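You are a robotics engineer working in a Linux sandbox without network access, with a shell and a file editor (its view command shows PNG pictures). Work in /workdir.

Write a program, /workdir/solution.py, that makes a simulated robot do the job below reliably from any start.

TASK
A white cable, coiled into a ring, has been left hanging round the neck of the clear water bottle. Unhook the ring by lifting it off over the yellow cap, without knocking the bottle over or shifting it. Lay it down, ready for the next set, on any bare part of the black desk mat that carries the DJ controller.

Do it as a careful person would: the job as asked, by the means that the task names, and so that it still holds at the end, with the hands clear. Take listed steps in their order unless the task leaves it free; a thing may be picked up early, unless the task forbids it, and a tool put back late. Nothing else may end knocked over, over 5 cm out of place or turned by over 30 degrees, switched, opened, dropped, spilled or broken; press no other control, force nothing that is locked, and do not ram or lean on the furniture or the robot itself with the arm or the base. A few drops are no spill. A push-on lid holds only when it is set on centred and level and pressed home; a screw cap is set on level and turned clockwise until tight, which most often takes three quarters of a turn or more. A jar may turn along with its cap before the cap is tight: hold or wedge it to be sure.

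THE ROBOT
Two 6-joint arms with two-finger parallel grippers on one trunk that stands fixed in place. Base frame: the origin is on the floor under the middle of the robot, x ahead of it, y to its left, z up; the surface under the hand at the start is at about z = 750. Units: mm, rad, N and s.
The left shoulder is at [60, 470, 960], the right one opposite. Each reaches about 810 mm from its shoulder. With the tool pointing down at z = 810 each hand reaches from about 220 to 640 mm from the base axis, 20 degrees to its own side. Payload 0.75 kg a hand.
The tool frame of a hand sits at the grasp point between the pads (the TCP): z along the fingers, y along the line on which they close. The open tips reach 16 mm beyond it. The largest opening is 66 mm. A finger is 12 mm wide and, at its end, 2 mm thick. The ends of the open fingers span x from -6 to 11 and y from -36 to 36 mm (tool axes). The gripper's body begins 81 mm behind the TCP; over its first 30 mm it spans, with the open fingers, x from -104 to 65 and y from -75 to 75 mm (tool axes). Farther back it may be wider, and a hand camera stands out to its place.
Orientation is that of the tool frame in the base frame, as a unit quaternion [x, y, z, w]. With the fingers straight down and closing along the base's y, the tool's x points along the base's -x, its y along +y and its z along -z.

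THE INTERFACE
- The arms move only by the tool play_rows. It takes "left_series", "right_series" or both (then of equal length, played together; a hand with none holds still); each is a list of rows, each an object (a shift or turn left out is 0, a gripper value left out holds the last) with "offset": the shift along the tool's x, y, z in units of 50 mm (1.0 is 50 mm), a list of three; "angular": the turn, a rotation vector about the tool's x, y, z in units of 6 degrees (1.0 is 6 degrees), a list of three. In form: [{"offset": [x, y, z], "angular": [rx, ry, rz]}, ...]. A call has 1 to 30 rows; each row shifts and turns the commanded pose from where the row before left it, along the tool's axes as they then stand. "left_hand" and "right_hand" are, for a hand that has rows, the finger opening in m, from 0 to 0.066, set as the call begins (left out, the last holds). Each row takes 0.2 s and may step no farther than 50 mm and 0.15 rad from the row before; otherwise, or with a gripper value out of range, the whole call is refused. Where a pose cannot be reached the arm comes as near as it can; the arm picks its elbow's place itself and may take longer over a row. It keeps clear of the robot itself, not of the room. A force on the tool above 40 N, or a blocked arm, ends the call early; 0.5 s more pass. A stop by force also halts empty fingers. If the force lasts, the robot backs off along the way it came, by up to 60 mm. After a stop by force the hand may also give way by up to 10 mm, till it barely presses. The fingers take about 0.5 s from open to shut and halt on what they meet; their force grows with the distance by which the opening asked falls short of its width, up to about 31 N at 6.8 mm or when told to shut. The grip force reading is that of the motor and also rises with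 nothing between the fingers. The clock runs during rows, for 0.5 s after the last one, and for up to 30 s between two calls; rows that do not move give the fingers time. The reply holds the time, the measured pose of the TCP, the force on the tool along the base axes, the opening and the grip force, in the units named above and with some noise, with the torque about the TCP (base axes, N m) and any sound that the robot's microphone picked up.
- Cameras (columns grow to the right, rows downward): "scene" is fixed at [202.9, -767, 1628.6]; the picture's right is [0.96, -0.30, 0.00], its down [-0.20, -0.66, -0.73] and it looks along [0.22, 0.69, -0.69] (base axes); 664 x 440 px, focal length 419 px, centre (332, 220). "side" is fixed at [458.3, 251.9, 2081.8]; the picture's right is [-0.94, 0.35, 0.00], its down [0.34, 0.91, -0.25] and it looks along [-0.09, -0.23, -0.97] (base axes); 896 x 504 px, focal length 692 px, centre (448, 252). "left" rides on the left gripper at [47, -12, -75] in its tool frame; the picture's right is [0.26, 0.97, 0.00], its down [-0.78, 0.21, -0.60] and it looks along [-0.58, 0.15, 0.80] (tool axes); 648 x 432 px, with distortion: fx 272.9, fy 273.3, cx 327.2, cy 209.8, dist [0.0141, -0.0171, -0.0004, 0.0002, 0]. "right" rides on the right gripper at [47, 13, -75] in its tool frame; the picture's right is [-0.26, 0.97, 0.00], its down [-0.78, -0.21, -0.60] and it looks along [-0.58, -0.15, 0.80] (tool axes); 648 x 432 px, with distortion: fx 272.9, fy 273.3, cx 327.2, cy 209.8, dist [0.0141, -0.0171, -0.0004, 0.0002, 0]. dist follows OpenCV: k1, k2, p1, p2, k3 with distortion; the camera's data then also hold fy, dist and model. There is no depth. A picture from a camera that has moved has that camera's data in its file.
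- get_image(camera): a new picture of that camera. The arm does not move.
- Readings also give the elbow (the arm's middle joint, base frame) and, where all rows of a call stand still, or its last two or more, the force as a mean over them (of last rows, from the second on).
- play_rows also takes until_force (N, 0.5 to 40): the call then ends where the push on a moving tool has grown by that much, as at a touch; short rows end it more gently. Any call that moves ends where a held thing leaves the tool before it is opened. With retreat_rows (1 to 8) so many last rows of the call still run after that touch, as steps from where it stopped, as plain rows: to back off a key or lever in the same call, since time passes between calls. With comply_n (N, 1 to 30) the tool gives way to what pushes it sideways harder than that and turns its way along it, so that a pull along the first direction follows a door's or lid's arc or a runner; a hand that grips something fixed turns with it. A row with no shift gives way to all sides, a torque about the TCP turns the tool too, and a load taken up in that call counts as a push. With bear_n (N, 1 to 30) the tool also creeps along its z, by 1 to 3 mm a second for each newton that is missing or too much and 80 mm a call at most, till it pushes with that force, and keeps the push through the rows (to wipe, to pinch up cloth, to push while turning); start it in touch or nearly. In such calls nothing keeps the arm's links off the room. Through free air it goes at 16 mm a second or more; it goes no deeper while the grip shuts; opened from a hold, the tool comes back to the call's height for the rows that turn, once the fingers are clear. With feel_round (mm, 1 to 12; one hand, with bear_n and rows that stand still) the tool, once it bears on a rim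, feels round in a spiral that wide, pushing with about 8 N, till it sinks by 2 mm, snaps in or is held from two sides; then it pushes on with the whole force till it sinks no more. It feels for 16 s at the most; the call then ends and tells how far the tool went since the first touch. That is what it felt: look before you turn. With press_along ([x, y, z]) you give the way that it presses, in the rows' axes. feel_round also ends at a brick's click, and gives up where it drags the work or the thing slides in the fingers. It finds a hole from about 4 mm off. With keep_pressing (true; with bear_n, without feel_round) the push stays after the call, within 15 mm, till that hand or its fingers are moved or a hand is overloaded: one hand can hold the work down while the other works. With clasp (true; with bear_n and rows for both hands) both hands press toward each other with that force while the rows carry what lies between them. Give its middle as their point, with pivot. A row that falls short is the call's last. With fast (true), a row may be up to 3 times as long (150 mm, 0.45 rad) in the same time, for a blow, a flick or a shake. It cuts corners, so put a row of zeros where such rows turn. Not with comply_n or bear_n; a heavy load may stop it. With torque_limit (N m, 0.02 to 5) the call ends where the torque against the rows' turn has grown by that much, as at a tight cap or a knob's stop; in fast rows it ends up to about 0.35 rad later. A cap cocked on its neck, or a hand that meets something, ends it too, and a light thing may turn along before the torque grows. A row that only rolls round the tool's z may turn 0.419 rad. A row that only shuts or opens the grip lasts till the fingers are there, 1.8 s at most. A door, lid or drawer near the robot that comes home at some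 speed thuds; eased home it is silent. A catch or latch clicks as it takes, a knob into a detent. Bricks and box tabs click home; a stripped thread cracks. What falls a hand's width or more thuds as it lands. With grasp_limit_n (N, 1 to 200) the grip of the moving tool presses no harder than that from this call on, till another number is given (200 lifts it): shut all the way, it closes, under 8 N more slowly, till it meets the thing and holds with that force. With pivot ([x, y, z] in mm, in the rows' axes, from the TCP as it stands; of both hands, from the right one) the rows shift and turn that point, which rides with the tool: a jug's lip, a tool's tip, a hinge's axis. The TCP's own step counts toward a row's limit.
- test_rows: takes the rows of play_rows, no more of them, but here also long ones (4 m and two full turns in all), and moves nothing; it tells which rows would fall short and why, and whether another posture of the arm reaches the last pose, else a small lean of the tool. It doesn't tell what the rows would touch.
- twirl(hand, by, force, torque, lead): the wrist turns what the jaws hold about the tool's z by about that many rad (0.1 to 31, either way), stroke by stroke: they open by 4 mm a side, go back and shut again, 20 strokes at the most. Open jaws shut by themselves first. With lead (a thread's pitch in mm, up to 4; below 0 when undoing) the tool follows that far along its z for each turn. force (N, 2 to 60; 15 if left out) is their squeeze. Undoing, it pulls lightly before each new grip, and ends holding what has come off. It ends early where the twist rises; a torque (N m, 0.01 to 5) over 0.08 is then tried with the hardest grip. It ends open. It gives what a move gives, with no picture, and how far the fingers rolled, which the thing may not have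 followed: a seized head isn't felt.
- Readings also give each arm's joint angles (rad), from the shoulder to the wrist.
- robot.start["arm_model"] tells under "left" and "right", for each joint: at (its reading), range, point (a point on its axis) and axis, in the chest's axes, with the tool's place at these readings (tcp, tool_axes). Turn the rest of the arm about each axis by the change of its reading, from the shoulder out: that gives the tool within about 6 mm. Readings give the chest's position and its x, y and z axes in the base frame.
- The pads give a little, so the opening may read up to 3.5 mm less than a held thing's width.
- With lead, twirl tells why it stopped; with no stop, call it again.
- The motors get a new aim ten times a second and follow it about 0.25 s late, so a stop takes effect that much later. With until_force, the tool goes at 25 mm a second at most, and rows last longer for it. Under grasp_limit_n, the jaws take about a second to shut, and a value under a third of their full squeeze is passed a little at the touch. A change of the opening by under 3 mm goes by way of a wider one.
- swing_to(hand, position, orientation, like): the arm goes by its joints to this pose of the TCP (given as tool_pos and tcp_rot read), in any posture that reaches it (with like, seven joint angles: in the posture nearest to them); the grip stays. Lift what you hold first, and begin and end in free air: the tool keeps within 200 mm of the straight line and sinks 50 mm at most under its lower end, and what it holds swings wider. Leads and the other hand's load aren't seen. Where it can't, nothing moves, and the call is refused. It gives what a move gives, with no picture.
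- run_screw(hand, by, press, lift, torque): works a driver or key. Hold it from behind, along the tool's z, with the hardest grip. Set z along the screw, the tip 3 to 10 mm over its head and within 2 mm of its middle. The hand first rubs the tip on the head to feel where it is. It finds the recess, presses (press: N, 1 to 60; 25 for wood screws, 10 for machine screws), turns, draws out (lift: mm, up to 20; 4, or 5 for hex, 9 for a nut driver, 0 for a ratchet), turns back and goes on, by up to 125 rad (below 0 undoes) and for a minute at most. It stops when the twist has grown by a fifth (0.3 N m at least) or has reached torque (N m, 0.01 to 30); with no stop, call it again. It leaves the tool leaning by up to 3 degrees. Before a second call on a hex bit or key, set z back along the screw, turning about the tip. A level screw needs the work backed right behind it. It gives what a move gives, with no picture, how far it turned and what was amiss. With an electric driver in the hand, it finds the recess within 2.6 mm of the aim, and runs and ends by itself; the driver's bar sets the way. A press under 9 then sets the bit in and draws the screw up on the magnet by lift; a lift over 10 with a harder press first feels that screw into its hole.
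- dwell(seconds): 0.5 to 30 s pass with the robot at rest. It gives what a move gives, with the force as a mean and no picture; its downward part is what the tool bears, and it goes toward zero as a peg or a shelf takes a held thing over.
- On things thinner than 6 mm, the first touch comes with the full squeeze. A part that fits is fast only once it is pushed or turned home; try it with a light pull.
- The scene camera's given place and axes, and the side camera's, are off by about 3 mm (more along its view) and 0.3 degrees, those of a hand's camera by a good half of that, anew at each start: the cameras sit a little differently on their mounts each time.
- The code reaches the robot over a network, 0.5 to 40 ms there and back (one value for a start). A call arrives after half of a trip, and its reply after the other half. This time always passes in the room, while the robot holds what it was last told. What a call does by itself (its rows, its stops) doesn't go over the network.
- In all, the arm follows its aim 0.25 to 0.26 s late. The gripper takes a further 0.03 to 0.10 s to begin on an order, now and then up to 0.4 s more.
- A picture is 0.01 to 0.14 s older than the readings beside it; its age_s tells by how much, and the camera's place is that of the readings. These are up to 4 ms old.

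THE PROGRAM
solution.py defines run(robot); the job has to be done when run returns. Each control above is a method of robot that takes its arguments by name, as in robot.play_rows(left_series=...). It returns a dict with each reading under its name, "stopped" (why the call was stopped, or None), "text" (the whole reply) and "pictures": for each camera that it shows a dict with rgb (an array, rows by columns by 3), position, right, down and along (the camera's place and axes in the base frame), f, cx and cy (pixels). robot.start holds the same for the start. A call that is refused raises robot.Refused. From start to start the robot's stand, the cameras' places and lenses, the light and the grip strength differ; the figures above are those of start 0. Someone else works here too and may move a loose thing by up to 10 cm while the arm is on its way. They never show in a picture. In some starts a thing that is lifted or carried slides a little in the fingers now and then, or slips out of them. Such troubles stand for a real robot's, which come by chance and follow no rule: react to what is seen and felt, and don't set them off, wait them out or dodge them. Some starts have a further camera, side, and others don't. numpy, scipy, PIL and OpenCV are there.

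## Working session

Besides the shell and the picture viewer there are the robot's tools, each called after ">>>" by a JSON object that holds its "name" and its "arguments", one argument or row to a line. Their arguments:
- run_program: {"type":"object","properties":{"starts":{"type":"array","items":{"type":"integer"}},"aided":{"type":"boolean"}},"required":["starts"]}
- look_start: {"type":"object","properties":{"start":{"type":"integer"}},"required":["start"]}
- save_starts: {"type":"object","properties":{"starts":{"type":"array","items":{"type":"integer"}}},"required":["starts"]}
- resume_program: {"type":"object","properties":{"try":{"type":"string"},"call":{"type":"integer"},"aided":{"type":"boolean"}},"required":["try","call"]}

Start 0 reads:
time: 0.0
left_tool_pos: [323.6, 722.9, 1081.6]
left_tcp_rot: [0.0, 1.0, -0.011, -0.013]
left_force: [0.5, 0.6, -0.2]
left_moment: [0.0, 0.05, -0.02]
left_width: 66.0
left_grasp_force: 0.1
left_joint angles: [-0.764, 0.045, 0.0, 1.443, -0.002, 1.688, -0.764]
left_elbow: [112.8, 520.9, 1257.0]
right_tool_pos: [262.8, -122.2, 1106.7]
right_tcp_rot: [-0.001, 1.0, -0.004, -0.002]
right_force: [0.0, -0.1, 0.2]
right_moment: [-0.02, 0.01, -0.04]
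right_width: 66.0
right_grasp_force: 0.0
right_joint angles: [1.044, 0.175, 0.0, 1.19, 0.0, 1.787, 1.04]
right_elbow: [115.9, -374.0, 1245.1]
chest position: [-0.2, -0.1, 960.1]
chest axes: [[1.0, 0.0, 0.0], [0.0, 1.0, 0.0], [0.0, 0.0, 1.0]]
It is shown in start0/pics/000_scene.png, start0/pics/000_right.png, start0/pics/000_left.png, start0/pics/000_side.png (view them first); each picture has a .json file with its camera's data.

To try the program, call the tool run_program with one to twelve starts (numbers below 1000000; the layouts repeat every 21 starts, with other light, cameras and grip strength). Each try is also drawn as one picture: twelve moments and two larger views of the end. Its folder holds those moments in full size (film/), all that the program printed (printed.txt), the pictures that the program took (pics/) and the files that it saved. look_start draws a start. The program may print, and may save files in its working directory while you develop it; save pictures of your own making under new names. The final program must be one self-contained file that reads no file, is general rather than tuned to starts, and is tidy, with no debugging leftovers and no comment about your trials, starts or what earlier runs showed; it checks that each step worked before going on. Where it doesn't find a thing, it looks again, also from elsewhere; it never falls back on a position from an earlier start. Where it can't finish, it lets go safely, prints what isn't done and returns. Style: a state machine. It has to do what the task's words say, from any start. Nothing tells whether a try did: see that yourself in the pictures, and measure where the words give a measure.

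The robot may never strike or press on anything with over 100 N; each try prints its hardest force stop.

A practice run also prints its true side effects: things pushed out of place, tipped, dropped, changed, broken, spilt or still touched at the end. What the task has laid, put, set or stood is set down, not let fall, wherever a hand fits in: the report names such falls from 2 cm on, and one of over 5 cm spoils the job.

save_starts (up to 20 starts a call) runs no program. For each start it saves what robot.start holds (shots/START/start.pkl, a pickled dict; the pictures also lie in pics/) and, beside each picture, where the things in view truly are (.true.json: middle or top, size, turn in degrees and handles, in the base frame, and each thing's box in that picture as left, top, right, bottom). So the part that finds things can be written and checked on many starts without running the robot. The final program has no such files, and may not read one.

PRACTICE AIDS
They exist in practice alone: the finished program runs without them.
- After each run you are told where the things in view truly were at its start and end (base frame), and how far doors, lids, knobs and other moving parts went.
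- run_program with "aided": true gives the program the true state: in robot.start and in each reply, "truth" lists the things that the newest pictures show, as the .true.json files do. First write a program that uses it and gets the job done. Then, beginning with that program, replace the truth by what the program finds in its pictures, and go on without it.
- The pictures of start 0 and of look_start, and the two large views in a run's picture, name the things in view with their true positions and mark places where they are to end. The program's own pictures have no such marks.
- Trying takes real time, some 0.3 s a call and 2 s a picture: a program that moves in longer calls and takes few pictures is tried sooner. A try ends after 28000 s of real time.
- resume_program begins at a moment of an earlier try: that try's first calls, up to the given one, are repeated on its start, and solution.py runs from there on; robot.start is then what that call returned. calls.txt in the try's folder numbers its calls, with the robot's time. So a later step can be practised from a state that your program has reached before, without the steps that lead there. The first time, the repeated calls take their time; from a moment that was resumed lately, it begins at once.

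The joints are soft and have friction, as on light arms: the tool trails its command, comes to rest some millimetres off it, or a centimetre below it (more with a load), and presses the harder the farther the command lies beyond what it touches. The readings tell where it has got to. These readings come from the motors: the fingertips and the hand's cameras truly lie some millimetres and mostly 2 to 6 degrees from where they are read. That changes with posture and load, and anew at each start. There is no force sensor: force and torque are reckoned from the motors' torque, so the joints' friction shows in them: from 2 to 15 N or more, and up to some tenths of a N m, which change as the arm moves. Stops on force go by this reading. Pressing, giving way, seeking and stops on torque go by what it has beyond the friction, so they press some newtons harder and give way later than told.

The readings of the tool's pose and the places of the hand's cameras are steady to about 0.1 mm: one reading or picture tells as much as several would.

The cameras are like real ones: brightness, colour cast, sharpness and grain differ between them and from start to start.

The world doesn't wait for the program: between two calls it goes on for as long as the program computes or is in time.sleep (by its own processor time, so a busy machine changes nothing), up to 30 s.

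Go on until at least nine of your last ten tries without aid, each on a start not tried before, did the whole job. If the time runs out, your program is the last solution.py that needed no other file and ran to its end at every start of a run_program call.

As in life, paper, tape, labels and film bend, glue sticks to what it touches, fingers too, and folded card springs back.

```bash
cd /workdir; ls -laR . | head -50; cat start0/pics/*.json; nproc; free -g; python3 -V; pip list 2>/dev/null
```

```text
.:
total 16
drwxr-xr-x  4 agent agent 4096 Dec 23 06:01 .
drwxr-xr-x 22 root  root  4096 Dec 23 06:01 ..
drwxr-xr-x  2 agent agent 4096 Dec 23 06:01 pics
drwxr-xr-x  3 agent agent 4096 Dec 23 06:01 start0

./pics:
total 8
drwxr-xr-x 2 agent agent 4096 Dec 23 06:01 .
drwxr-xr-x 4 agent agent 4096 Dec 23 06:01 ..

./start0:
total 12
drwxr-xr-x 3 agent agent 4096 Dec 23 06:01 .
drwxr-xr-x 4 agent agent 4096 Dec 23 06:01 ..
drwxr-xr-x 2 agent agent 4096 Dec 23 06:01 pics

./start0/pics:
total 1844
drwxr-xr-x 2 agent agent   4096 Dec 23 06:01 .
drwxr-xr-x 3 agent agent   4096 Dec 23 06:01 ..
-rw-r--r-- 1 agent agent    275 Jan  1  1970 000_left.json
-rw-r--r-- 1 agent agent 325816 Jan  1  1970 000_left.png
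-rw-r--r-- 1 agent agent    278 Jan  1  1970 000_right.json
-rw-r--r-- 1 agent agent 437155 Jan  1  1970 000_right.png
-rw-r--r-- 1 agent agent    197 Jan  1  1970 000_scene.json
-rw-r--r-- 1 agent agent 506914 Jan  1  1970 000_scene.png
-rw-r--r-- 1 agent agent    196 Jan  1  1970 000_side.json
-rw-r--r-- 1 agent agent 588264 Jan  1  1970 000_side.png
{"position": [278.8, 711.7, 1158.3], "right": [-0.2562, 0.9665, -0.0147], "down": [0.7914, 0.2185, 0.5709], "along": [0.5549, 0.1346, -0.821], "f": 272.9, "cx": 327.2, "cy": 209.8, "fy": 273.3, "dist": [0.0141, -0.0171, -0.0004, 0.0002, 0], "model": "radial", "age_s": 0.024}{"position": [216.3, -109.1, 1182.6], "right": [0.2552, 0.9668, -0.0098], "down": [0.7785, -0.1995, 0.5951], "along": [0.5733, -0.1596, -0.8035], "f": 272.9, "cx": 327.2, "cy": 209.8, "fy": 273.3, "dist": [0.0141, -0.0171, -0.0004, 0.0002, 0], "model": "radial", "age_s": 0.037}{"position": [202.9, -767.0, 1628.6], "right": [0.9552, -0.2961, 0.0], "down": [-0.2033, -0.6557, -0.7271], "along": [0.2153, 0.6945, -0.6865], "f": 418.6, "cx": 332.0, "cy": 220.0, "age_s": 0.049}{"position": [458.3, 251.9, 2081.8], "right": [-0.9374, 0.3482, 0.0], "down": [0.3376, 0.9087, -0.2455], "along": [-0.0855, -0.2301, -0.9694], "f": 692.4, "cx": 448.0, "cy": 252.0, "age_s": 0.039}2
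               total        used        free      shared  buff/cache   available
Mem:               3           0           3           0           0           3
Swap:              0           0           0
Python 3.13.15
```

View /workdir/start0/pics/000_scene.png

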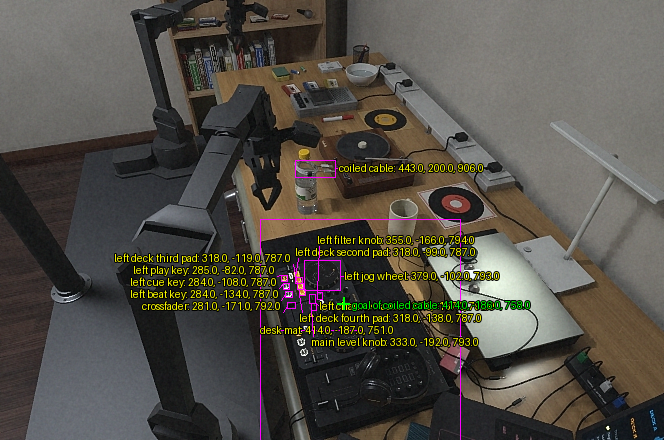

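View /workdir/start0/pics/000_side.png

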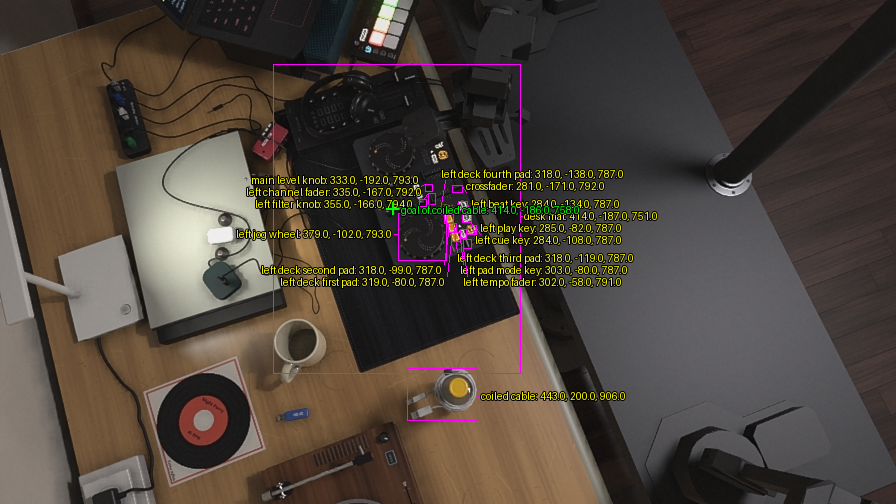

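View /workdir/start0/pics/000_right.png

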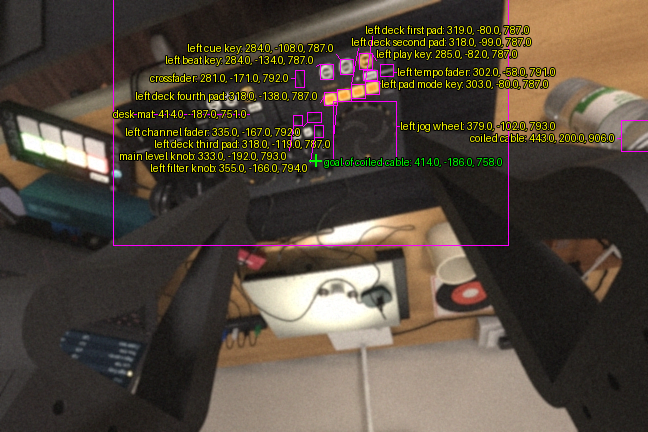

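View /workdir/start0/pics/000_left.png

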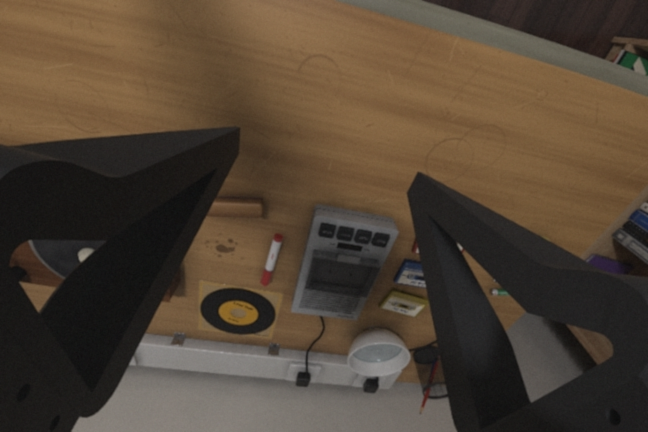

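>>> {"name": "save_starts", "arguments": {
  "starts": [0,1,2,3,4,5,6,7,8,9,10,11,12,13,14,15,16,17,18,19]
}}

```text
shots/0: start.pkl, pics/000_scene.true.json, pics/000_right.true.json, pics/000_left.true.json, pics/000_side.true.json
shots/1: start.pkl, pics/000_scene.true.json, pics/000_right.true.json, pics/000_left.true.json, pics/000_side.true.json
shots/2: start.pkl, pics/000_scene.true.json, pics/000_right.true.json, pics/000_left.true.json, pics/000_side.true.json
shots/3: start.pkl, pics/000_scene.true.json, pics/000_right.true.json, pics/000_left.true.json, pics/000_side.true.json
shots/4: start.pkl, pics/000_scene.true.json, pics/000_right.true.json, pics/000_left.true.json, pics/000_side.true.json
shots/5: start.pkl, pics/000_scene.true.json, pics/000_right.true.json, pics/000_left.true.json, pics/000_side.true.json
shots/6: start.pkl, pics/000_scene.true.json, pics/000_right.true.json, pics/000_left.true.json, pics/000_side.true.json
shots/7: start.pkl, pics/000_scene.true.json, pics/000_right.true.json, pics/000_left.true.json, pics/000_side.true.json
shots/8: start.pkl, pics/000_scene.true.json, pics/000_right.true.json, pics/000_left.true.json, pics/000_side.true.json
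shots/9: start.pkl, pics/000_scene.true.json, pics/000_right.true.json, pics/000_left.true.json, pics/000_side.true.json
shots/10: start.pkl, pics/000_scene.true.json, pics/000_right.true.json, pics/000_left.true.json, pics/000_side.true.json
shots/11: start.pkl, pics/000_scene.true.json, pics/000_right.true.json, pics/000_left.true.json, pics/000_side.true.json
shots/12: start.pkl, pics/000_scene.true.json, pics/000_right.true.json, pics/000_left.true.json, pics/000_side.true.json
shots/13: start.pkl, pics/000_scene.true.json, pics/000_right.true.json, pics/000_left.true.json, pics/000_side.true.json
shots/14: start.pkl, pics/000_scene.true.json, pics/000_right.true.json, pics/000_left.true.json, pics/000_side.true.json
shots/15: start.pkl, pics/000_scene.true.json, pics/000_right.true.json, pics/000_left.true.json, pics/000_side.true.json
shots/16: start.pkl, pics/000_scene.true.json, pics/000_right.true.json, pics/000_left.true.json, pics/000_side.true.json
shots/17: start.pkl, pics/000_scene.true.json, pics/000_right.true.json, pics/000_left.true.json, pics/000_side.true.json
shots/18: start.pkl, pics/000_scene.true.json, pics/000_right.true.json, pics/000_left.true.json, pics/000_side.true.json
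shots/19: start.pkl, pics/000_scene.true.json, pics/000_right.true.json, pics/000_left.true.json, pics/000_side.true.json
```

```bash
cd /workdir; ls shots shots/0 shots/0/pics; cat shots/0/pics/*scene.true.json; python3 -c "
import cv2, scipy, numpy, PIL
print(cv2.__version__, scipy.__version__, numpy.__version__, PIL.__version__)
import matplotlib"
```

```text
shots:
0
1
10
11
12
13
14
15
16
17
18
19
2
3
4
5
6
7
8
9

shots/0:
pics
start.pkl

shots/0/pics:
000_left.json
000_left.png
000_left.true.json
000_right.json
000_right.png
000_right.true.json
000_scene.json
000_scene.png
000_scene.true.json
000_side.json
000_side.png
000_side.true.json
{"time_s": 0.0, "things": [{"name": "coiled cable", "centre": [443.0, 200.0, 906.0], "size": [112.0, 69.0, 14.0], "yaw": 1.0, "tilt": 15, "foot_top_z": [884.0, 929.0], "box": [295, 160, 335, 177]}, {"name": "desk mat", "centre": [414.0, -187.0, 751.0], "size": [574.0, 330.0, 3.0], "yaw": -90.0, "tilt": 0, "foot_top_z": [750.0, 753.0], "box": [260, 219, 460, 440]}, {"name": "crossfader", "centre": [281.0, -171.0, 792.0], "handles": [[281.0, -171.0, 794.0]], "moves": "slides", "axis": [-0.02, -1.0, 0.0], "now": 0.8, "shut_open": [0.0, 42.0], "box": [287, 302, 295, 308]}, {"name": "left beat key", "centre": [284.0, -134.0, 787.0], "handles": [[284.0, -134.0, 789.0]], "moves": "slides", "axis": [0.0, 0.0, -1.0], "now": -0.0, "shut_open": [0.0, 2.0], "box": [285, 291, 292, 297]}, {"name": "left cue key", "centre": [284.0, -108.0, 787.0], "handles": [[284.0, -108.0, 789.0]], "moves": "slides", "axis": [0.0, 0.0, -1.0], "now": -0.0, "shut_open": [0.0, 2.0], "box": [283, 283, 289, 289]}, {"name": "left play key", "centre": [285.0, -82.0, 787.0], "handles": [[285.0, -82.0, 789.0]], "moves": "slides", "axis": [0.0, 0.0, -1.0], "now": -0.0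, "shut_open": [0.0, 2.0], "box": [281, 275, 287, 281]}, {"name": "left deck third pad", "centre": [318.0, -119.0, 787.0], "handles": [[318.0, -119.0, 789.0]], "moves": "slides", "axis": [0.0, 0.0, -1.0], "now": -0.0, "shut_open": [0.0, 2.0], "box": [297, 283, 303, 289]}, {"name": "left deck fourth pad", "centre": [318.0, -138.0, 787.0], "handles": [[318.0, -138.0, 789.0]], "moves": "slides", "axis": [0.0, 0.0, -1.0], "now": -0.0, "shut_open": [0.0, 2.0], "box": [299, 289, 305, 295]}, {"name": "left pad mode key", "centre": [303.0, -80.0, 787.0], "handles": [[303.0, -80.0, 789.0]], "moves": "slides", "axis": [0.0, 0.0, -1.0], "now": -0.0, "shut_open": [0.0, 2.0]}, {"name": "left deck second pad", "centre": [318.0, -99.0, 787.0], "handles": [[318.0, -99.0, 789.0]], "moves": "slides", "axis": [0.0, 0.0, -1.0], "now": -0.0, "shut_open": [0.0, 2.0], "box": [295, 277, 302, 283]}, {"name": "left tempo fader", "centre": [302.0, -58.0, 791.0], "handles": [[302.0, -58.0, 792.0]], "moves": "slides", "axis": [1.0, -0.02, 0.0], "now": 18.0, "shut_open": [0.0, 36.0]}, {"name": "left channel fader", "centre": [335.0, -167.0, 792.0], "handles": [[335.0, -167.0, 794.0]], "moves": "slides", "axis": [1.0, -0.02, 0.0], "now": 36.0, "shut_open": [0.0, 36.0], "box": [309, 294, 315, 303]}, {"name": "left deck first pad", "centre": [319.0, -80.0, 787.0], "handles": [[319.0, -80.0, 789.0]], "moves": "slides", "axis": [0.0, 0.0, -1.0], "now": -0.0, "shut_open": [0.0, 2.0]}, {"name": "main level knob", "centre": [333.0, -192.0, 793.0], "handles": [[333.0, -192.0, 794.0]], "moves": "turns", "axis": [0.0, 0.0, -1.0], "pivot": [333.0, -192.0, 786.0], "now": 50.0, "shut_open": [-140.0, 140.0], "box": [311, 303, 316, 310]}, {"name": "left filter knob", "centre": [355.0, -166.0, 794.0], "handles": [[355.0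, -166.0, 795.0]], "moves": "turns", "axis": [0.0, 0.0, -1.0], "pivot": [355.0, -166.0, 786.0], "now": -0.0, "shut_open": [-140.0, 140.0], "box": [317, 292, 322, 299]}, {"name": "left jog wheel", "centre": [379.0, -102.0, 793.0], "handles": [[379.0, -102.0, 794.0]], "moves": "turns", "axis": [0.0, 0.0, -1.0], "pivot": [379.0, -102.0, 786.0], "now": -0.0, "shut_open": [0.0, 360.0], "box": [304, 260, 340, 290]}]}4.12.0 1.16.1 2.3.5 12.3.0Traceback (most recent call last):
  File "<string>", line 4, in <module>
    import matplotlib
ModuleNotFoundError: No module named 'matplotlib'
```

>>> {"name": "save_starts", "arguments": {
  "starts": [20,21,22,23,24,25,26,27,28,29,30,31,32,33,34,35,36,37,38,39]
}}

```text
shots/20: start.pkl, pics/000_scene.true.json, pics/000_right.true.json, pics/000_left.true.json, pics/000_side.true.json
shots/21: start.pkl, pics/000_scene.true.json, pics/000_right.true.json, pics/000_left.true.json, pics/000_side.true.json
shots/22: start.pkl, pics/000_scene.true.json, pics/000_right.true.json, pics/000_left.true.json, pics/000_side.true.json
shots/23: start.pkl, pics/000_scene.true.json, pics/000_right.true.json, pics/000_left.true.json, pics/000_side.true.json
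shots/24: start.pkl, pics/000_scene.true.json, pics/000_right.true.json, pics/000_left.true.json, pics/000_side.true.json
shots/25: start.pkl, pics/000_scene.true.json, pics/000_right.true.json, pics/000_left.true.json, pics/000_side.true.json
shots/26: start.pkl, pics/000_scene.true.json, pics/000_right.true.json, pics/000_left.true.json, pics/000_side.true.json
shots/27: start.pkl, pics/000_scene.true.json, pics/000_right.true.json, pics/000_left.true.json, pics/000_side.true.json
shots/28: start.pkl, pics/000_scene.true.json, pics/000_right.true.json, pics/000_left.true.json, pics/000_side.true.json
shots/29: start.pkl, pics/000_scene.true.json, pics/000_right.true.json, pics/000_left.true.json, pics/000_side.true.json
shots/30: start.pkl, pics/000_scene.true.json, pics/000_right.true.json, pics/000_left.true.json, pics/000_side.true.json
shots/31: start.pkl, pics/000_scene.true.json, pics/000_right.true.json, pics/000_left.true.json, pics/000_side.true.json
shots/32: start.pkl, pics/000_scene.true.json, pics/000_right.true.json, pics/000_left.true.json, pics/000_side.true.json
shots/33: start.pkl, pics/000_scene.true.json, pics/000_right.true.json, pics/000_left.true.json, pics/000_side.true.json
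shots/34: start.pkl, pics/000_scene.true.json, pics/000_right.true.json, pics/000_left.true.json, pics/000_side.true.json
shots/35: start.pkl, pics/000_scene.true.json, pics/000_right.true.json, pics/000_left.true.json, pics/000_side.true.json
shots/36: start.pkl, pics/000_scene.true.json, pics/000_right.true.json, pics/000_left.true.json, pics/000_side.true.json
shots/37: start.pkl, pics/000_scene.true.json, pics/000_right.true.json, pics/000_left.true.json, pics/000_side.true.json
shots/38: start.pkl, pics/000_scene.true.json, pics/000_right.true.json, pics/000_left.true.json, pics/000_side.true.json
shots/39: start.pkl, pics/000_scene.true.json, pics/000_right.true.json, pics/000_left.true.json, pics/000_side.true.json
```

```bash
cd /workdir; cat > info.py <<'E'
import pickle, json, glob, os, numpy as np
for s in sorted(int(x) for x in os.listdir('shots')):
    d=pickle.load(open(f'shots/{s}/start.pkl','rb'))
    th={}
    for f in glob.glob(f'shots/{s}/pics/*.true.json'):
        for t in json.load(open(f))['things']: th[t['name']]=t
    c=th.get('coiled cable',{}); m=th.get('desk mat',{})
    print(s, 'cable',c.get('centre'),c.get('size'),c.get('yaw'),c.get('tilt'),c.get('foot_top_z'),'mat',m.get('centre'),m.get('size'),m.get('yaw'), 'jog',th.get('left jog wheel',{}).get('centre'))
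    print('     ',list(d['pictures']), d['left_tool_pos'], d['right_tool_pos'], np.round(d['pictures']['scene']['position']), d['pictures']['scene']['f'], d['pictures']['scene']['rgb'].shape, [n for n in th if 'left' not in n and n not in('coiled cable','desk mat','crossfader','main level knob')])
d=pickle.load(open(f'shots/0/start.pkl','rb'))
for k,v in d.items():
    if k!='pictures': print(k, v)
print({k:v for k,v in d['pictures']['left'].items() if k!='rgb'})
E
python3 info.py
```

```text
0 cable [443.0, 200.0, 906.0] [112.0, 69.0, 14.0] 1.0 15 [884.0, 929.0] mat [414.0, -187.0, 751.0] [574.0, 330.0, 3.0] -90.0 jog [379.0, -102.0, 793.0]
      ['scene', 'right', 'left', 'side'] [323.6, 722.9, 1081.6] [262.8, -122.2, 1106.7] [ 203. -767. 1629.] 418.6 (440, 664, 3) []
1 cable [393.0, 100.0, 906.0] [112.0, 69.0, 14.0] 1.0 15 [884.0, 929.0] mat [364.0, -287.0, 751.0] [574.0, 330.0, 3.0] -90.0 jog [329.0, -202.0, 793.0]
      ['scene', 'right', 'left', 'side'] [289.5, 23.5, 1046.3] [342.8, -240.0, 1097.7] [ 894.  124. 1621.] 604.4 (440, 664, 3) ['lid', 'water bottle', 'browse knob', 'headphone level knob', 'right treble knob', 'right bass knob']
2 cable [393.0, 150.0, 906.0] [112.0, 69.0, 14.0] 1.0 15 [884.0, 929.0] mat [364.0, -237.0, 751.0] [574.0, 330.0, 3.0] -90.0 jog [329.0, -152.0, 793.0]
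      ['scene', 'right', 'left', 'side'] [276.5, 86.1, 1084.7] [318.5, -155.2, 1073.7] [ 750. -562. 1680.] 374.1 (440, 664, 3) ['lid', 'water bottle']
3 cable [443.0, 200.0, 906.0] [112.0, 69.0, 14.0] 1.0 15 [884.0, 929.0] mat [414.0, -187.0, 751.0] [574.0, 330.0, 3.0] -90.0 jog [379.0, -102.0, 793.0]
      ['scene', 'right', 'left', 'side'] [312.3, 168.1, 1048.4] [328.3, -132.2, 1047.9] [ 691.  427. 1635.] 604.4 (440, 664, 3) ['lid', 'water bottle', 'headphone level knob']
4 cable [393.0, 100.0, 906.0] [112.0, 69.0, 14.0] 1.0 15 [884.0, 929.0] mat [364.0, -287.0, 751.0] [574.0, 330.0, 3.0] -90.0 jog [329.0, -202.0, 793.0]
      ['scene', 'right', 'left', 'side'] [286.9, 42.8, 1080.3] [350.6, -228.5, 1048.3] [ 960.  282. 1432.] 594.7 (440, 664, 3) ['lid', 'browse knob', 'water bottle', 'headphone level knob', 'right treble knob', 'right load key']
5 cable [393.0, 150.0, 906.0] [112.0, 69.0, 14.0] 1.0 15 [884.0, 929.0] mat [364.0, -237.0, 751.0] [574.0, 330.0, 3.0] -90.0 jog None
      ['scene', 'right', 'left', 'side'] [333.5, 120.0, 1047.0] [346.8, -233.8, 1091.6] [ 656.  530. 1462.] 604.4 (440, 664, 3) ['lid', 'water bottle', 'browse knob', 'headphone level knob', 'right treble knob', 'right bass knob', 'right gain knob', 'right filter knob', 'right load key']
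6 cable [443.0, 200.0, 906.0] [112.0, 69.0, 14.0] 1.0 15 [884.0, 929.0] mat [414.0, -187.0, 751.0] [574.0, 330.0, 3.0] -90.0 jog [379.0, -102.0, 793.0]
      ['scene', 'right', 'left', 'side'] [309.3, 172.9, 1115.8] [277.1, -84.9, 1086.4] [ 769.  431. 1588.] 604.4 (440, 664, 3) ['lid', 'water bottle']
7 cable [393.0, 100.0, 906.0] [112.0, 69.0, 14.0] 1.0 15 [884.0, 929.0] mat [364.0, -287.0, 751.0] [574.0, 330.0, 3.0] -90.0 jog [329.0, -202.0, 793.0]
      ['scene', 'right', 'left', 'side'] [285.5, 49.0, 1047.2] [283.3, -213.3, 1152.9] [ 953.   92. 1581.] 598.8 (440, 664, 3) ['lid', 'water bottle', 'record player volume knob', 'record player start key']
8 cable [393.0, 150.0, 906.0] [112.0, 69.0, 14.0] 1.0 15 [884.0, 929.0] mat [364.0, -237.0, 751.0] [574.0, 330.0, 3.0] -90.0 jog [329.0, -152.0, 793.0]
      ['scene', 'right', 'left', 'side'] [330.8, 126.9, 1047.7] [312.9, -167.0, 1116.0] [ 793. -626. 1611.] 381.2 (440, 664, 3) ['lid', 'water bottle', 'record player volume knob', 'record player start key', 'headphone level knob']
9 cable [443.0, 200.0, 906.0] [112.0, 69.0, 14.0] 1.0 15 [884.0, 929.0] mat [414.0, -187.0, 751.0] [574.0, 330.0, 3.0] -90.0 jog [379.0, -102.0, 793.0]
      ['scene', 'right', 'left', 'side'] [333.4, 119.4, 1047.7] [322.3, -147.2, 1047.9] [ 770. -717. 1540.] 388.3 (440, 664, 3) ['lid', 'water bottle', 'headphone level knob']
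10 cable [393.0, 100.0, 906.0] [112.0, 69.0, 14.0] 1.0 15 [884.0, 929.0] mat [364.0, -287.0, 751.0] [574.0, 330.0, 3.0] -90.0 jog [329.0, -202.0, 793.0]
      ['scene', 'right', 'left', 'side'] [288.5, 31.0, 1046.8] [328.8, -259.1, 1119.5] [ 709.  438. 2002.] 604.4 (440, 664, 3) ['lid', 'water bottle', 'headphone level knob', 'browse knob', 'right bass knob', 'right treble knob', 'right filter knob']
11 cable [393.0, 150.0, 906.0] [112.0, 69.0, 14.0] 1.0 15 [884.0, 929.0] mat [364.0, -237.0, 751.0] [574.0, 330.0, 3.0] -90.0 jog [329.0, -152.0, 793.0]
      ['scene', 'right', 'left', 'side'] [353.3, 685.0, 1036.2] [261.2, -126.0, 1106.8] [ 899. -566. 1690.] 408.7 (440, 664, 3) ['tape stop key', 'tape rewind key', 'tape play key', 'tape record key']
12 cable [443.0, 200.0, 906.0] [112.0, 69.0, 14.0] 1.0 15 [884.0, 929.0] mat [414.0, -187.0, 751.0] [574.0, 330.0, 3.0] -90.0 jog [379.0, -102.0, 793.0]
      ['scene', 'right', 'left', 'side'] [312.6, 167.5, 1048.8] [328.9, -131.2, 1048.4] [ 939.  555. 1881.] 604.4 (440, 664, 3) ['lid', 'water bottle', 'headphone level knob']
13 cable [393.0, 100.0, 906.0] [112.0, 69.0, 14.0] 1.0 15 [884.0, 929.0] mat [364.0, -287.0, 751.0] [574.0, 330.0, 3.0] -90.0 jog [329.0, -202.0, 793.0]
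      ['scene', 'right', 'left', 'side'] [285.5, 50.9, 1046.7] [272.1, -227.7, 1161.7] [ 803. -609. 1652.] 378.6 (440, 664, 3) ['lid', 'water bottle', 'record player volume knob', 'record player start key']
14 cable [393.0, 150.0, 906.0] [112.0, 69.0, 14.0] 1.0 15 [884.0, 929.0] mat [364.0, -237.0, 751.0] [574.0, 330.0, 3.0] -90.0 jog None
      ['scene', 'right', 'left', 'side'] [278.7, 81.2, 1080.6] [348.1, -232.8, 1082.3] [ 716. -684. 1619.] 376.2 (440, 664, 3) ['lid', 'water bottle', 'browse knob', 'headphone level knob', 'right treble knob', 'right bass knob', 'right gain knob', 'right filter knob', 'right load key']
15 cable [443.0, 200.0, 906.0] [112.0, 69.0, 14.0] 1.0 15 [884.0, 929.0] mat [414.0, -187.0, 751.0] [574.0, 330.0, 3.0] -90.0 jog [379.0, -102.0, 793.0]
      ['scene', 'right', 'left', 'side'] [335.0, 115.8, 1047.3] [326.5, -136.0, 1048.2] [  919. -1004.  1693.] 559.5 (440, 664, 3) ['lid', 'water bottle', 'headphone level knob']
16 cable [393.0, 100.0, 906.0] [112.0, 69.0, 14.0] 1.0 15 [884.0, 929.0] mat [364.0, -287.0, 751.0] [574.0, 330.0, 3.0] -90.0 jog [329.0, -202.0, 793.0]
      ['scene', 'right', 'left', 'side'] [280.6, 73.1, 1047.6] [348.0, -232.7, 1048.4] [ 821. -979. 1855.] 518.1 (440, 664, 3) ['lid', 'water bottle', 'browse knob', 'headphone level knob', 'right treble knob', 'right bass knob']
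17 cable [393.0, 150.0, 906.0] [112.0, 69.0, 14.0] 1.0 15 [884.0, 929.0] mat [364.0, -237.0, 751.0] [574.0, 330.0, 3.0] -90.0 jog [329.0, -152.0, 793.0]
      ['scene', 'right', 'left', 'side'] [339.1, 103.8, 1047.4] [314.8, -161.7, 1048.0] [ 766. -760. 1514.] 389.8 (440, 664, 3) ['lid', 'water bottle', 'headphone level knob']
18 cable [443.0, 200.0, 906.0] [112.0, 69.0, 14.0] 1.0 15 [884.0, 929.0] mat [414.0, -187.0, 751.0] [574.0, 330.0, 3.0] -90.0 jog None
      ['scene', 'right', 'left', 'side'] [365.8, 202.9, 1047.8] [272.1, -99.6, 1085.8] [ 768. -758. 1495.] 390.5 (440, 664, 3) ['lid', 'water bottle']
19 cable [393.0, 100.0, 906.0] [112.0, 69.0, 14.0] 1.0 15 [884.0, 929.0] mat [364.0, -287.0, 751.0] [574.0, 330.0, 3.0] -90.0 jog [329.0, -202.0, 793.0]
      ['scene', 'right', 'left', 'side'] [287.4, 40.5, 1046.2] [334.9, -251.0, 1113.7] [  349. -1168.  1807.] 559.8 (440, 664, 3) ['lid', 'water bottle', 'headphone level knob', 'browse knob', 'right bass knob', 'right treble knob']
20 cable [393.0, 150.0, 906.0] [112.0, 69.0, 14.0] 1.0 15 [884.0, 929.0] mat [364.0, -237.0, 751.0] [574.0, 330.0, 3.0] -90.0 jog [329.0, -152.0, 793.0]
      ['scene', 'right', 'left', 'side'] [278.6, 81.2, 1077.9] [309.7, -172.4, 1075.9] [ 798. -769. 1475.] 396.2 (440, 664, 3) ['lid', 'water bottle', 'headphone level knob']
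21 cable [443.0, 200.0, 906.0] [112.0, 69.0, 14.0] 1.0 15 [884.0, 929.0] mat [414.0, -187.0, 751.0] [574.0, 330.0, 3.0] -90.0 jog [379.0, -102.0, 793.0]
      ['scene', 'right', 'left', 'side'] [323.4, 722.9, 1071.7] [264.6, -118.1, 1075.0] [1008.  538. 1796.] 604.4 (440, 664, 3) []
22 cable [393.0, 100.0, 906.0] [112.0, 69.0, 14.0] 1.0 15 [884.0, 929.0] mat [364.0, -287.0, 751.0] [574.0, 330.0, 3.0] -90.0 jog [329.0, -202.0, 793.0]
      ['scene', 'right', 'left', 'side'] [289.8, 21.0, 1046.0] [295.7, -195.1, 1113.1] [ 799.  262. 1612.] 604.4 (440, 664, 3) ['lid', 'water bottle']
23 cable [393.0, 150.0, 906.0] [112.0, 69.0, 14.0] 1.0 15 [884.0, 929.0] mat [364.0, -237.0, 751.0] [574.0, 330.0, 3.0] -90.0 jog [329.0, -152.0, 793.0]
      ['scene', 'right', 'left', 'side'] [282.3, 65.5, 1081.7] [294.0, -197.8, 1113.2] [ 666.  434. 1571.] 604.4 (440, 664, 3) ['lid', 'water bottle', 'headphone level knob', 'right filter knob']
24 cable [443.0, 200.0, 906.0] [112.0, 69.0, 14.0] 1.0 15 [884.0, 929.0] mat [414.0, -187.0, 751.0] [574.0, 330.0, 3.0] -90.0 jog [379.0, -102.0, 793.0]
      ['scene', 'right', 'left', 'side'] [323.3, 721.8, 1062.1] [324.0, -142.0, 1048.4] [ 925. -328. 1835.] 411.2 (440, 664, 3) ['headphone level knob', 'right filter knob']
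25 cable [393.0, 100.0, 906.0] [112.0, 69.0, 14.0] 1.0 15 [884.0, 929.0] mat [364.0, -287.0, 751.0] [574.0, 330.0, 3.0] -90.0 jog None
      ['scene', 'right', 'left', 'side'] [283.9, 59.5, 1046.5] [310.1, -281.7, 1088.9] [ 731. -835. 1514.] 385.8 (440, 664, 3) ['lid', 'water bottle', 'headphone level knob', 'right filter knob', 'right bass knob', 'right channel fader', 'right treble knob', 'browse knob']
26 cable [393.0, 150.0, 906.0] [112.0, 69.0, 14.0] 1.0 15 [884.0, 929.0] mat [364.0, -237.0, 751.0] [574.0, 330.0, 3.0] -90.0 jog None
      ['scene', 'right', 'left', 'side'] [283.3, 61.9, 1046.5] [351.7, -225.2, 1048.2] [ 709.  402. 1576.] 604.4 (440, 664, 3) ['lid', 'water bottle', 'browse knob', 'headphone level knob', 'right treble knob', 'right gain knob', 'right bass knob', 'right load key', 'right filter knob']
27 cable [443.0, 200.0, 906.0] [112.0, 69.0, 14.0] 1.0 15 [884.0, 929.0] mat [414.0, -187.0, 751.0] [574.0, 330.0, 3.0] -90.0 jog None
      ['scene', 'right', 'left', 'side'] [322.8, 146.4, 1047.8] [271.2, -102.2, 1071.3] [  775. -1018.  1768.] 545.4 (440, 664, 3) ['lid', 'water bottle']
28 cable [393.0, 100.0, 906.0] [112.0, 69.0, 14.0] 1.0 15 [884.0, 929.0] mat [364.0, -287.0, 751.0] [574.0, 330.0, 3.0] -90.0 jog None
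      ['scene', 'right', 'left', 'side'] [288.1, 31.9, 1046.9] [365.0, -269.1, 1049.0] [ 760. -818. 1512.] 387.0 (440, 664, 3) ['lid', 'water bottle', 'browse knob', 'headphone level knob', 'right gain knob', 'right treble knob', 'right bass knob', 'right load key', 'right filter knob']
29 cable [393.0, 150.0, 906.0] [112.0, 69.0, 14.0] 1.0 15 [884.0, 929.0] mat [364.0, -237.0, 751.0] [574.0, 330.0, 3.0] -90.0 jog None
      ['scene', 'right', 'left', 'side'] [339.3, 101.7, 1047.3] [353.8, -223.9, 1048.7] [ 811. -466. 1688.] 388.9 (440, 664, 3) ['lid', 'water bottle', 'browse knob', 'headphone level knob', 'right treble knob', 'right bass knob', 'right gain knob', 'right load key', 'right filter knob']
30 cable [443.0, 200.0, 906.0] [112.0, 69.0, 14.0] 1.0 15 [884.0, 929.0] mat [414.0, -187.0, 751.0] [574.0, 330.0, 3.0] -90.0 jog [379.0, -102.0, 793.0]
      ['scene', 'right', 'left', 'side'] [269.7, 106.7, 1109.5] [333.8, -118.3, 1047.1] [ 339. -837. 1539.] 415.2 (440, 664, 3) ['lid']
31 cable [393.0, 100.0, 906.0] [112.0, 69.0, 14.0] 1.0 15 [884.0, 929.0] mat [364.0, -287.0, 751.0] [574.0, 330.0, 3.0] -90.0 jog [329.0, -202.0, 793.0]
      ['scene', 'right', 'left', 'side'] [286.4, 45.9, 1046.7] [277.7, -220.3, 1130.4] [ 706. -619. 1705.] 366.9 (440, 664, 3) ['lid', 'water bottle', 'record player volume knob']
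32 cable [393.0, 150.0, 906.0] [112.0, 69.0, 14.0] 1.0 15 [884.0, 929.0] mat [364.0, -237.0, 751.0] [574.0, 330.0, 3.0] -90.0 jog [329.0, -152.0, 793.0]
      ['scene', 'right', 'left', 'side'] [276.5, 88.0, 1103.9] [311.2, -169.1, 1048.3] [ 813. -794. 1428.] 401.0 (440, 664, 3) ['lid', 'headphone level knob']
33 cable [443.0, 200.0, 906.0] [112.0, 69.0, 14.0] 1.0 15 [884.0, 929.0] mat [414.0, -187.0, 751.0] [574.0, 330.0, 3.0] -90.0 jog None
      ['scene', 'right', 'left', 'side'] [366.0, 203.2, 1048.1] [321.3, -148.6, 1049.0] [ 806.  486. 1506.] 604.4 (440, 664, 3) ['lid', 'water bottle', 'headphone level knob', 'right channel fader', 'right filter knob']
34 cable [393.0, 100.0, 906.0] [112.0, 69.0, 14.0] 1.0 15 [884.0, 929.0] mat [364.0, -287.0, 751.0] [574.0, 330.0, 3.0] -90.0 jog None
      ['scene', 'right', 'left', 'side'] [289.5, 17.7, 1045.8] [357.7, -298.4, 1107.4] [ 825.  394. 1465.] 604.4 (440, 664, 3) ['lid', 'water bottle', 'browse knob', 'right treble knob', 'right gain knob', 'headphone level knob', 'right bass knob', 'right filter knob']
35 cable [393.0, 150.0, 906.0] [112.0, 69.0, 14.0] 1.0 15 [884.0, 929.0] mat [364.0, -237.0, 751.0] [574.0, 330.0, 3.0] -90.0 jog [329.0, -152.0, 793.0]
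      ['scene', 'right', 'left', 'side'] [280.9, 74.0, 1077.0] [297.6, -192.3, 1094.7] [ 807. -806. 1417.] 401.8 (440, 664, 3) ['lid', 'water bottle', 'headphone level knob', 'right filter knob']
36 cable [443.0, 200.0, 906.0] [112.0, 69.0, 14.0] 1.0 15 [884.0, 929.0] mat [414.0, -187.0, 751.0] [574.0, 330.0, 3.0] -90.0 jog None
      ['scene', 'right', 'left', 'side'] [320.6, 150.5, 1048.2] [313.7, -164.0, 1048.8] [ 975.  370. 1459.] 604.4 (440, 664, 3) ['lid', 'water bottle', 'right channel fader', 'right filter knob', 'headphone level knob']
37 cable [393.0, 100.0, 906.0] [112.0, 69.0, 14.0] 1.0 15 [884.0, 929.0] mat [364.0, -287.0, 751.0] [574.0, 330.0, 3.0] -90.0 jog None
      ['scene', 'right', 'left', 'side'] [287.1, 38.3, 1046.6] [309.8, -281.7, 1122.9] [  750. -1166.  1694.] 549.8 (440, 664, 3) ['lid', 'water bottle', 'headphone level knob', 'right filter knob', 'right bass knob', 'right treble knob', 'right channel fader']
38 cable [393.0, 150.0, 906.0] [112.0, 69.0, 14.0] 1.0 15 [884.0, 929.0] mat [364.0, -237.0, 751.0] [574.0, 330.0, 3.0] -90.0 jog None
      ['scene', 'right', 'left', 'side'] [340.1, 99.5, 1047.6] [350.9, -227.6, 1083.2] [ 788. -779. 1472.] 395.5 (440, 664, 3) ['lid', 'water bottle', 'browse knob', 'headphone level knob', 'right treble knob', 'right gain knob', 'right bass knob', 'right filter knob', 'right load key']
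39 cable [443.0, 200.0, 906.0] [112.0, 69.0, 14.0] 1.0 15 [884.0, 929.0] mat [414.0, -187.0, 751.0] [574.0, 330.0, 3.0] -90.0 jog [379.0, -102.0, 793.0]
      ['scene', 'right', 'left', 'side'] [262.6, 123.5, 1085.1] [328.0, -133.7, 1048.4] [ 632.  526. 1568.] 604.4 (440, 664, 3) ['lid', 'headphone level knob']
stopped None
text time: 0.0
left_tool_pos: [323.6, 722.9, 1081.6]
left_tcp_rot: [0.0, 1.0, -0.011, -0.013]
left_force: [0.5, 0.6, -0.2]
left_moment: [0.0, 0.05, -0.02]
left_width: 66.0
left_grasp_force: 0.1
left_joint angles: [-0.764, 0.045, 0.0, 1.443, -0.002, 1.688, -0.764]
left_elbow: [112.8, 520.9, 1257.0]
right_tool_pos: [262.8, -122.2, 1106.7]
right_tcp_rot: [-0.001, 1.0, -0.004, -0.002]
right_force: [0.0, -0.1, 0.2]
right_moment: [-0.02, 0.01, -0.04]
right_width: 66.0
right_grasp_force: 0.0
right_joint angles: [1.044, 0.175, 0.0, 1.19, 0.0, 1.787, 1.04]
right_elbow: [115.9, -374.0, 1245.1]
chest position: [-0.2, -0.1, 960.1]
chest axes: [[1.0, 0.0, 0.0], [0.0, 1.0, 0.0], [0.0, 0.0, 1.0]]
time 0.0
left_tool_pos [323.6, 722.9, 1081.6]
left_tcp_rot [0.0, 1.0, -0.011, -0.013]
left_force [0.5, 0.6, -0.2]
left_moment [0.0, 0.05, -0.02]
left_width 66.0
left_grasp_force 0.1
left_joint angles [-0.764, 0.045, 0.0, 1.443, -0.002, 1.688, -0.764]
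left_elbow [112.8, 520.9, 1257.0]
right_tool_pos [262.8, -122.2, 1106.7]
right_tcp_rot [-0.001, 1.0, -0.004, -0.002]
right_force [0.0, -0.1, 0.2]
right_moment [-0.02, 0.01, -0.04]
right_width 66.0
right_grasp_force 0.0
right_joint angles [1.044, 0.175, 0.0, 1.19, 0.0, 1.787, 1.04]
right_elbow [115.9, -374.0, 1245.1]
chest position [-0.2, -0.1, 960.1]
chest axes [[1.0, 0.0, 0.0], [0.0, 1.0, 0.0], [0.0, 0.0, 1.0]]
arm_model {'left': {'at': [-0.76393, 0.0459, 0.0, 1.44374, -0.00192, 1.68721, -0.76411], 'range': [[-3.05433, 3.05433], [-1.81514, 1.22173], [0.0, 0.0], [0.03491, 3.10669], [-3.05433, 3.05433], [-1.8326, 2.19911], [-3.05433, 3.05433]], 'point': [[60.0, 470.0, -48.1], [60.0, 470.0, 0.0], [60.0, 470.0, 0.0], [112.9, 520.7, 296.9], [256.9, 658.6, 313.2], [328.8, 727.5, 321.3], [326.0, 725.1, 216.6]], 'axis': [[0.0, 0.0, -1.0], [-0.6918, 0.7221, 0.0], [0.0, 0.0, 0.0], [-0.6918, 0.7221, 0.0], [-0.7198, -0.6895, -0.0811], [-0.6919, 0.722, 0.0019], [0.0268, 0.023, 0.9994]], 'slides': [False, False, False, False, False, False, False], 'tcp': [323.6, 722.9, 121.6], 'tool_axes': [[-0.9997, -0.0005, 0.026], [-0.0011, 0.9997, -0.0229], [-0.026, -0.023, -0.9994]]}, 'right': {'at': [1.04336, 0.17523, 0.0, 1.18979, -0.00087, 1.78704, 1.04091], 'range': [[-3.05433, 3.05433], [-1.81514, 1.22173], [0.0, 0.0], [0.03491, 3.10669], [-3.05433, 3.05433], [-1.8326, 2.19911], [-3.05433, 3.05433]], 'point': [[60.0, -470.0, -48.0], [60.0, -470.0, 0.0], [60.0, -470.0, 0.0], [115.8, -374.2, 285.0], [214.4, -205.0, 325.9], [263.7, -120.4, 346.3], [263.2, -121.4, 241.6]], 'axis': [[0.0, 0.0, 1.0], [-0.8641, 0.5034, 0.0], [0.0, 0.0, 0.0], [-0.8641, 0.5034, 0.0], [0.4928, 0.8458, 0.2044], [-0.864, 0.5035, -0.0008], [-0.0045, -0.0094, -0.9999]], 'slides': [False, False, False, False, False, False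, False], 'tcp': [262.8, -122.3, 146.6], 'tool_axes': [[-1.0, -0.0014, 0.0037], [-0.0014, 1.0, -0.0094], [-0.0037, -0.0094, -0.9999]]}}
{'position': array([ 278.8,  711.7, 1158.3]), 'right': array([-0.2562,  0.9665, -0.0147]), 'down': array([0.7914, 0.2185, 0.5709]), 'along': array([ 0.5549,  0.1346, -0.821 ]), 'f': 272.9, 'cx': 327.2, 'cy': 209.8, 'fy': 273.3, 'dist': array([ 0.0141, -0.0171, -0.0004,  0.0002,  0.    ]), 'model': 'radial', 'age_s': 0.024}
```

```bash
cd /workdir; python3 - <<'E'
import json,glob
for f in glob.glob('shots/1/pics/*.true.json'):
    for t in json.load(open(f))['things']:
        if t['name'] in('lid','water bottle','coiled cable'): print(f,t)
import cv2,numpy as np,pickle
def mont(ims,cols):
    h=max(i.shape[0] for i in ims); w=max(i.shape[1] for i in ims)
    rows=(len(ims)+cols-1)//cols
    M=np.zeros((rows*h,cols*w,3),np.uint8)
    for k,i in enumerate(ims): M[k//cols*h:k//cols*h+i.shape[0],k%cols*w:k%cols*w+i.shape[1]]=i
    return M
for cam in ['scene','left','side']:
    ims=[]
    for s in range(1,10):
        d=pickle.load(open(f'shots/{s}/start.pkl','rb'))
        im=d['pictures'][cam]['rgb'][:,:,::-1].copy()
        cv2.putText(im,str(s),(5,25),0,0.9,(0,255,255),2)
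        ims.append(im)
    cv2.imwrite(f'm_{cam}.png',mont(ims,3))
E
```

```text
shots/1/pics/000_side.true.json {'name': 'coiled cable', 'centre': [393.0, 100.0, 906.0], 'size': [112.0, 69.0, 14.0], 'yaw': 1.0, 'tilt': 15, 'foot_top_z': [884.0, 929.0], 'box': [559, 221, 602, 284]}
shots/1/pics/000_side.true.json {'name': 'lid', 'centre': [370.0, 100.0, 960.0], 'size': [32.0, 32.0, 13.0], 'yaw': -90.0, 'tilt': 0, 'foot_top_z': [953.0, 966.0], 'box': [573, 220, 590, 238]}
shots/1/pics/000_side.true.json {'name': 'water bottle', 'centre': [370.0, 100.0, 856.0], 'size': [64.0, 64.0, 213.0], 'yaw': -90.0, 'tilt': 0, 'foot_top_z': [750.0, 963.0], 'box': [550, 227, 590, 277]}
shots/1/pics/000_scene.true.json {'name': 'coiled cable', 'centre': [393.0, 100.0, 906.0], 'size': [112.0, 69.0, 14.0], 'yaw': 1.0, 'tilt': 15, 'foot_top_z': [884.0, 929.0], 'box': [470, 302, 532, 390]}
shots/1/pics/000_scene.true.json {'name': 'lid', 'centre': [370.0, 100.0, 960.0], 'size': [32.0, 32.0, 13.0], 'yaw': -90.0, 'tilt': 0, 'foot_top_z': [953.0, 966.0], 'box': [501, 292, 526, 316]}
shots/1/pics/000_scene.true.json {'name': 'water bottle', 'centre': [370.0, 100.0, 856.0], 'size': [64.0, 64.0, 213.0], 'yaw': -90.0, 'tilt': 0, 'foot_top_z': [750.0, 963.0], 'box': [465, 303, 524, 398]}
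shots/1/pics/000_right.true.json {'name': 'coiled cable', 'centre': [393.0, 100.0, 906.0], 'size': [112.0, 69.0, 14.0], 'yaw': 1.0, 'tilt': 15, 'foot_top_z': [884.0, 929.0]}
shots/1/pics/000_right.true.json {'name': 'lid', 'centre': [370.0, 100.0, 960.0], 'size': [32.0, 32.0, 13.0], 'yaw': -90.0, 'tilt': 0, 'foot_top_z': [953.0, 966.0]}
shots/1/pics/000_right.true.json {'name': 'water bottle', 'centre': [370.0, 100.0, 856.0], 'size': [64.0, 64.0, 213.0], 'yaw': -90.0, 'tilt': 0, 'foot_top_z': [750.0, 963.0], 'box': [580, -24, 665, 30]}
shots/1/pics/000_left.true.json {'name': 'coiled cable', 'centre': [393.0, 100.0, 906.0], 'size': [112.0, 69.0, 14.0], 'yaw': 1.0, 'tilt': 15, 'foot_top_z': [884.0, 929.0], 'box': [345, 164, 418, 239]}
shots/1/pics/000_left.true.json {'name': 'lid', 'centre': [370.0, 100.0, 960.0], 'size': [32.0, 32.0, 13.0], 'yaw': -90.0, 'tilt': 0, 'foot_top_z': [953.0, 966.0], 'box': [379, 205, 419, 244]}
shots/1/pics/000_left.true.json {'name': 'water bottle', 'centre': [370.0, 100.0, 856.0], 'size': [64.0, 64.0, 213.0], 'yaw': -90.0, 'tilt': 0, 'foot_top_z': [750.0, 963.0], 'box': [344, 98, 416, 224]}
```

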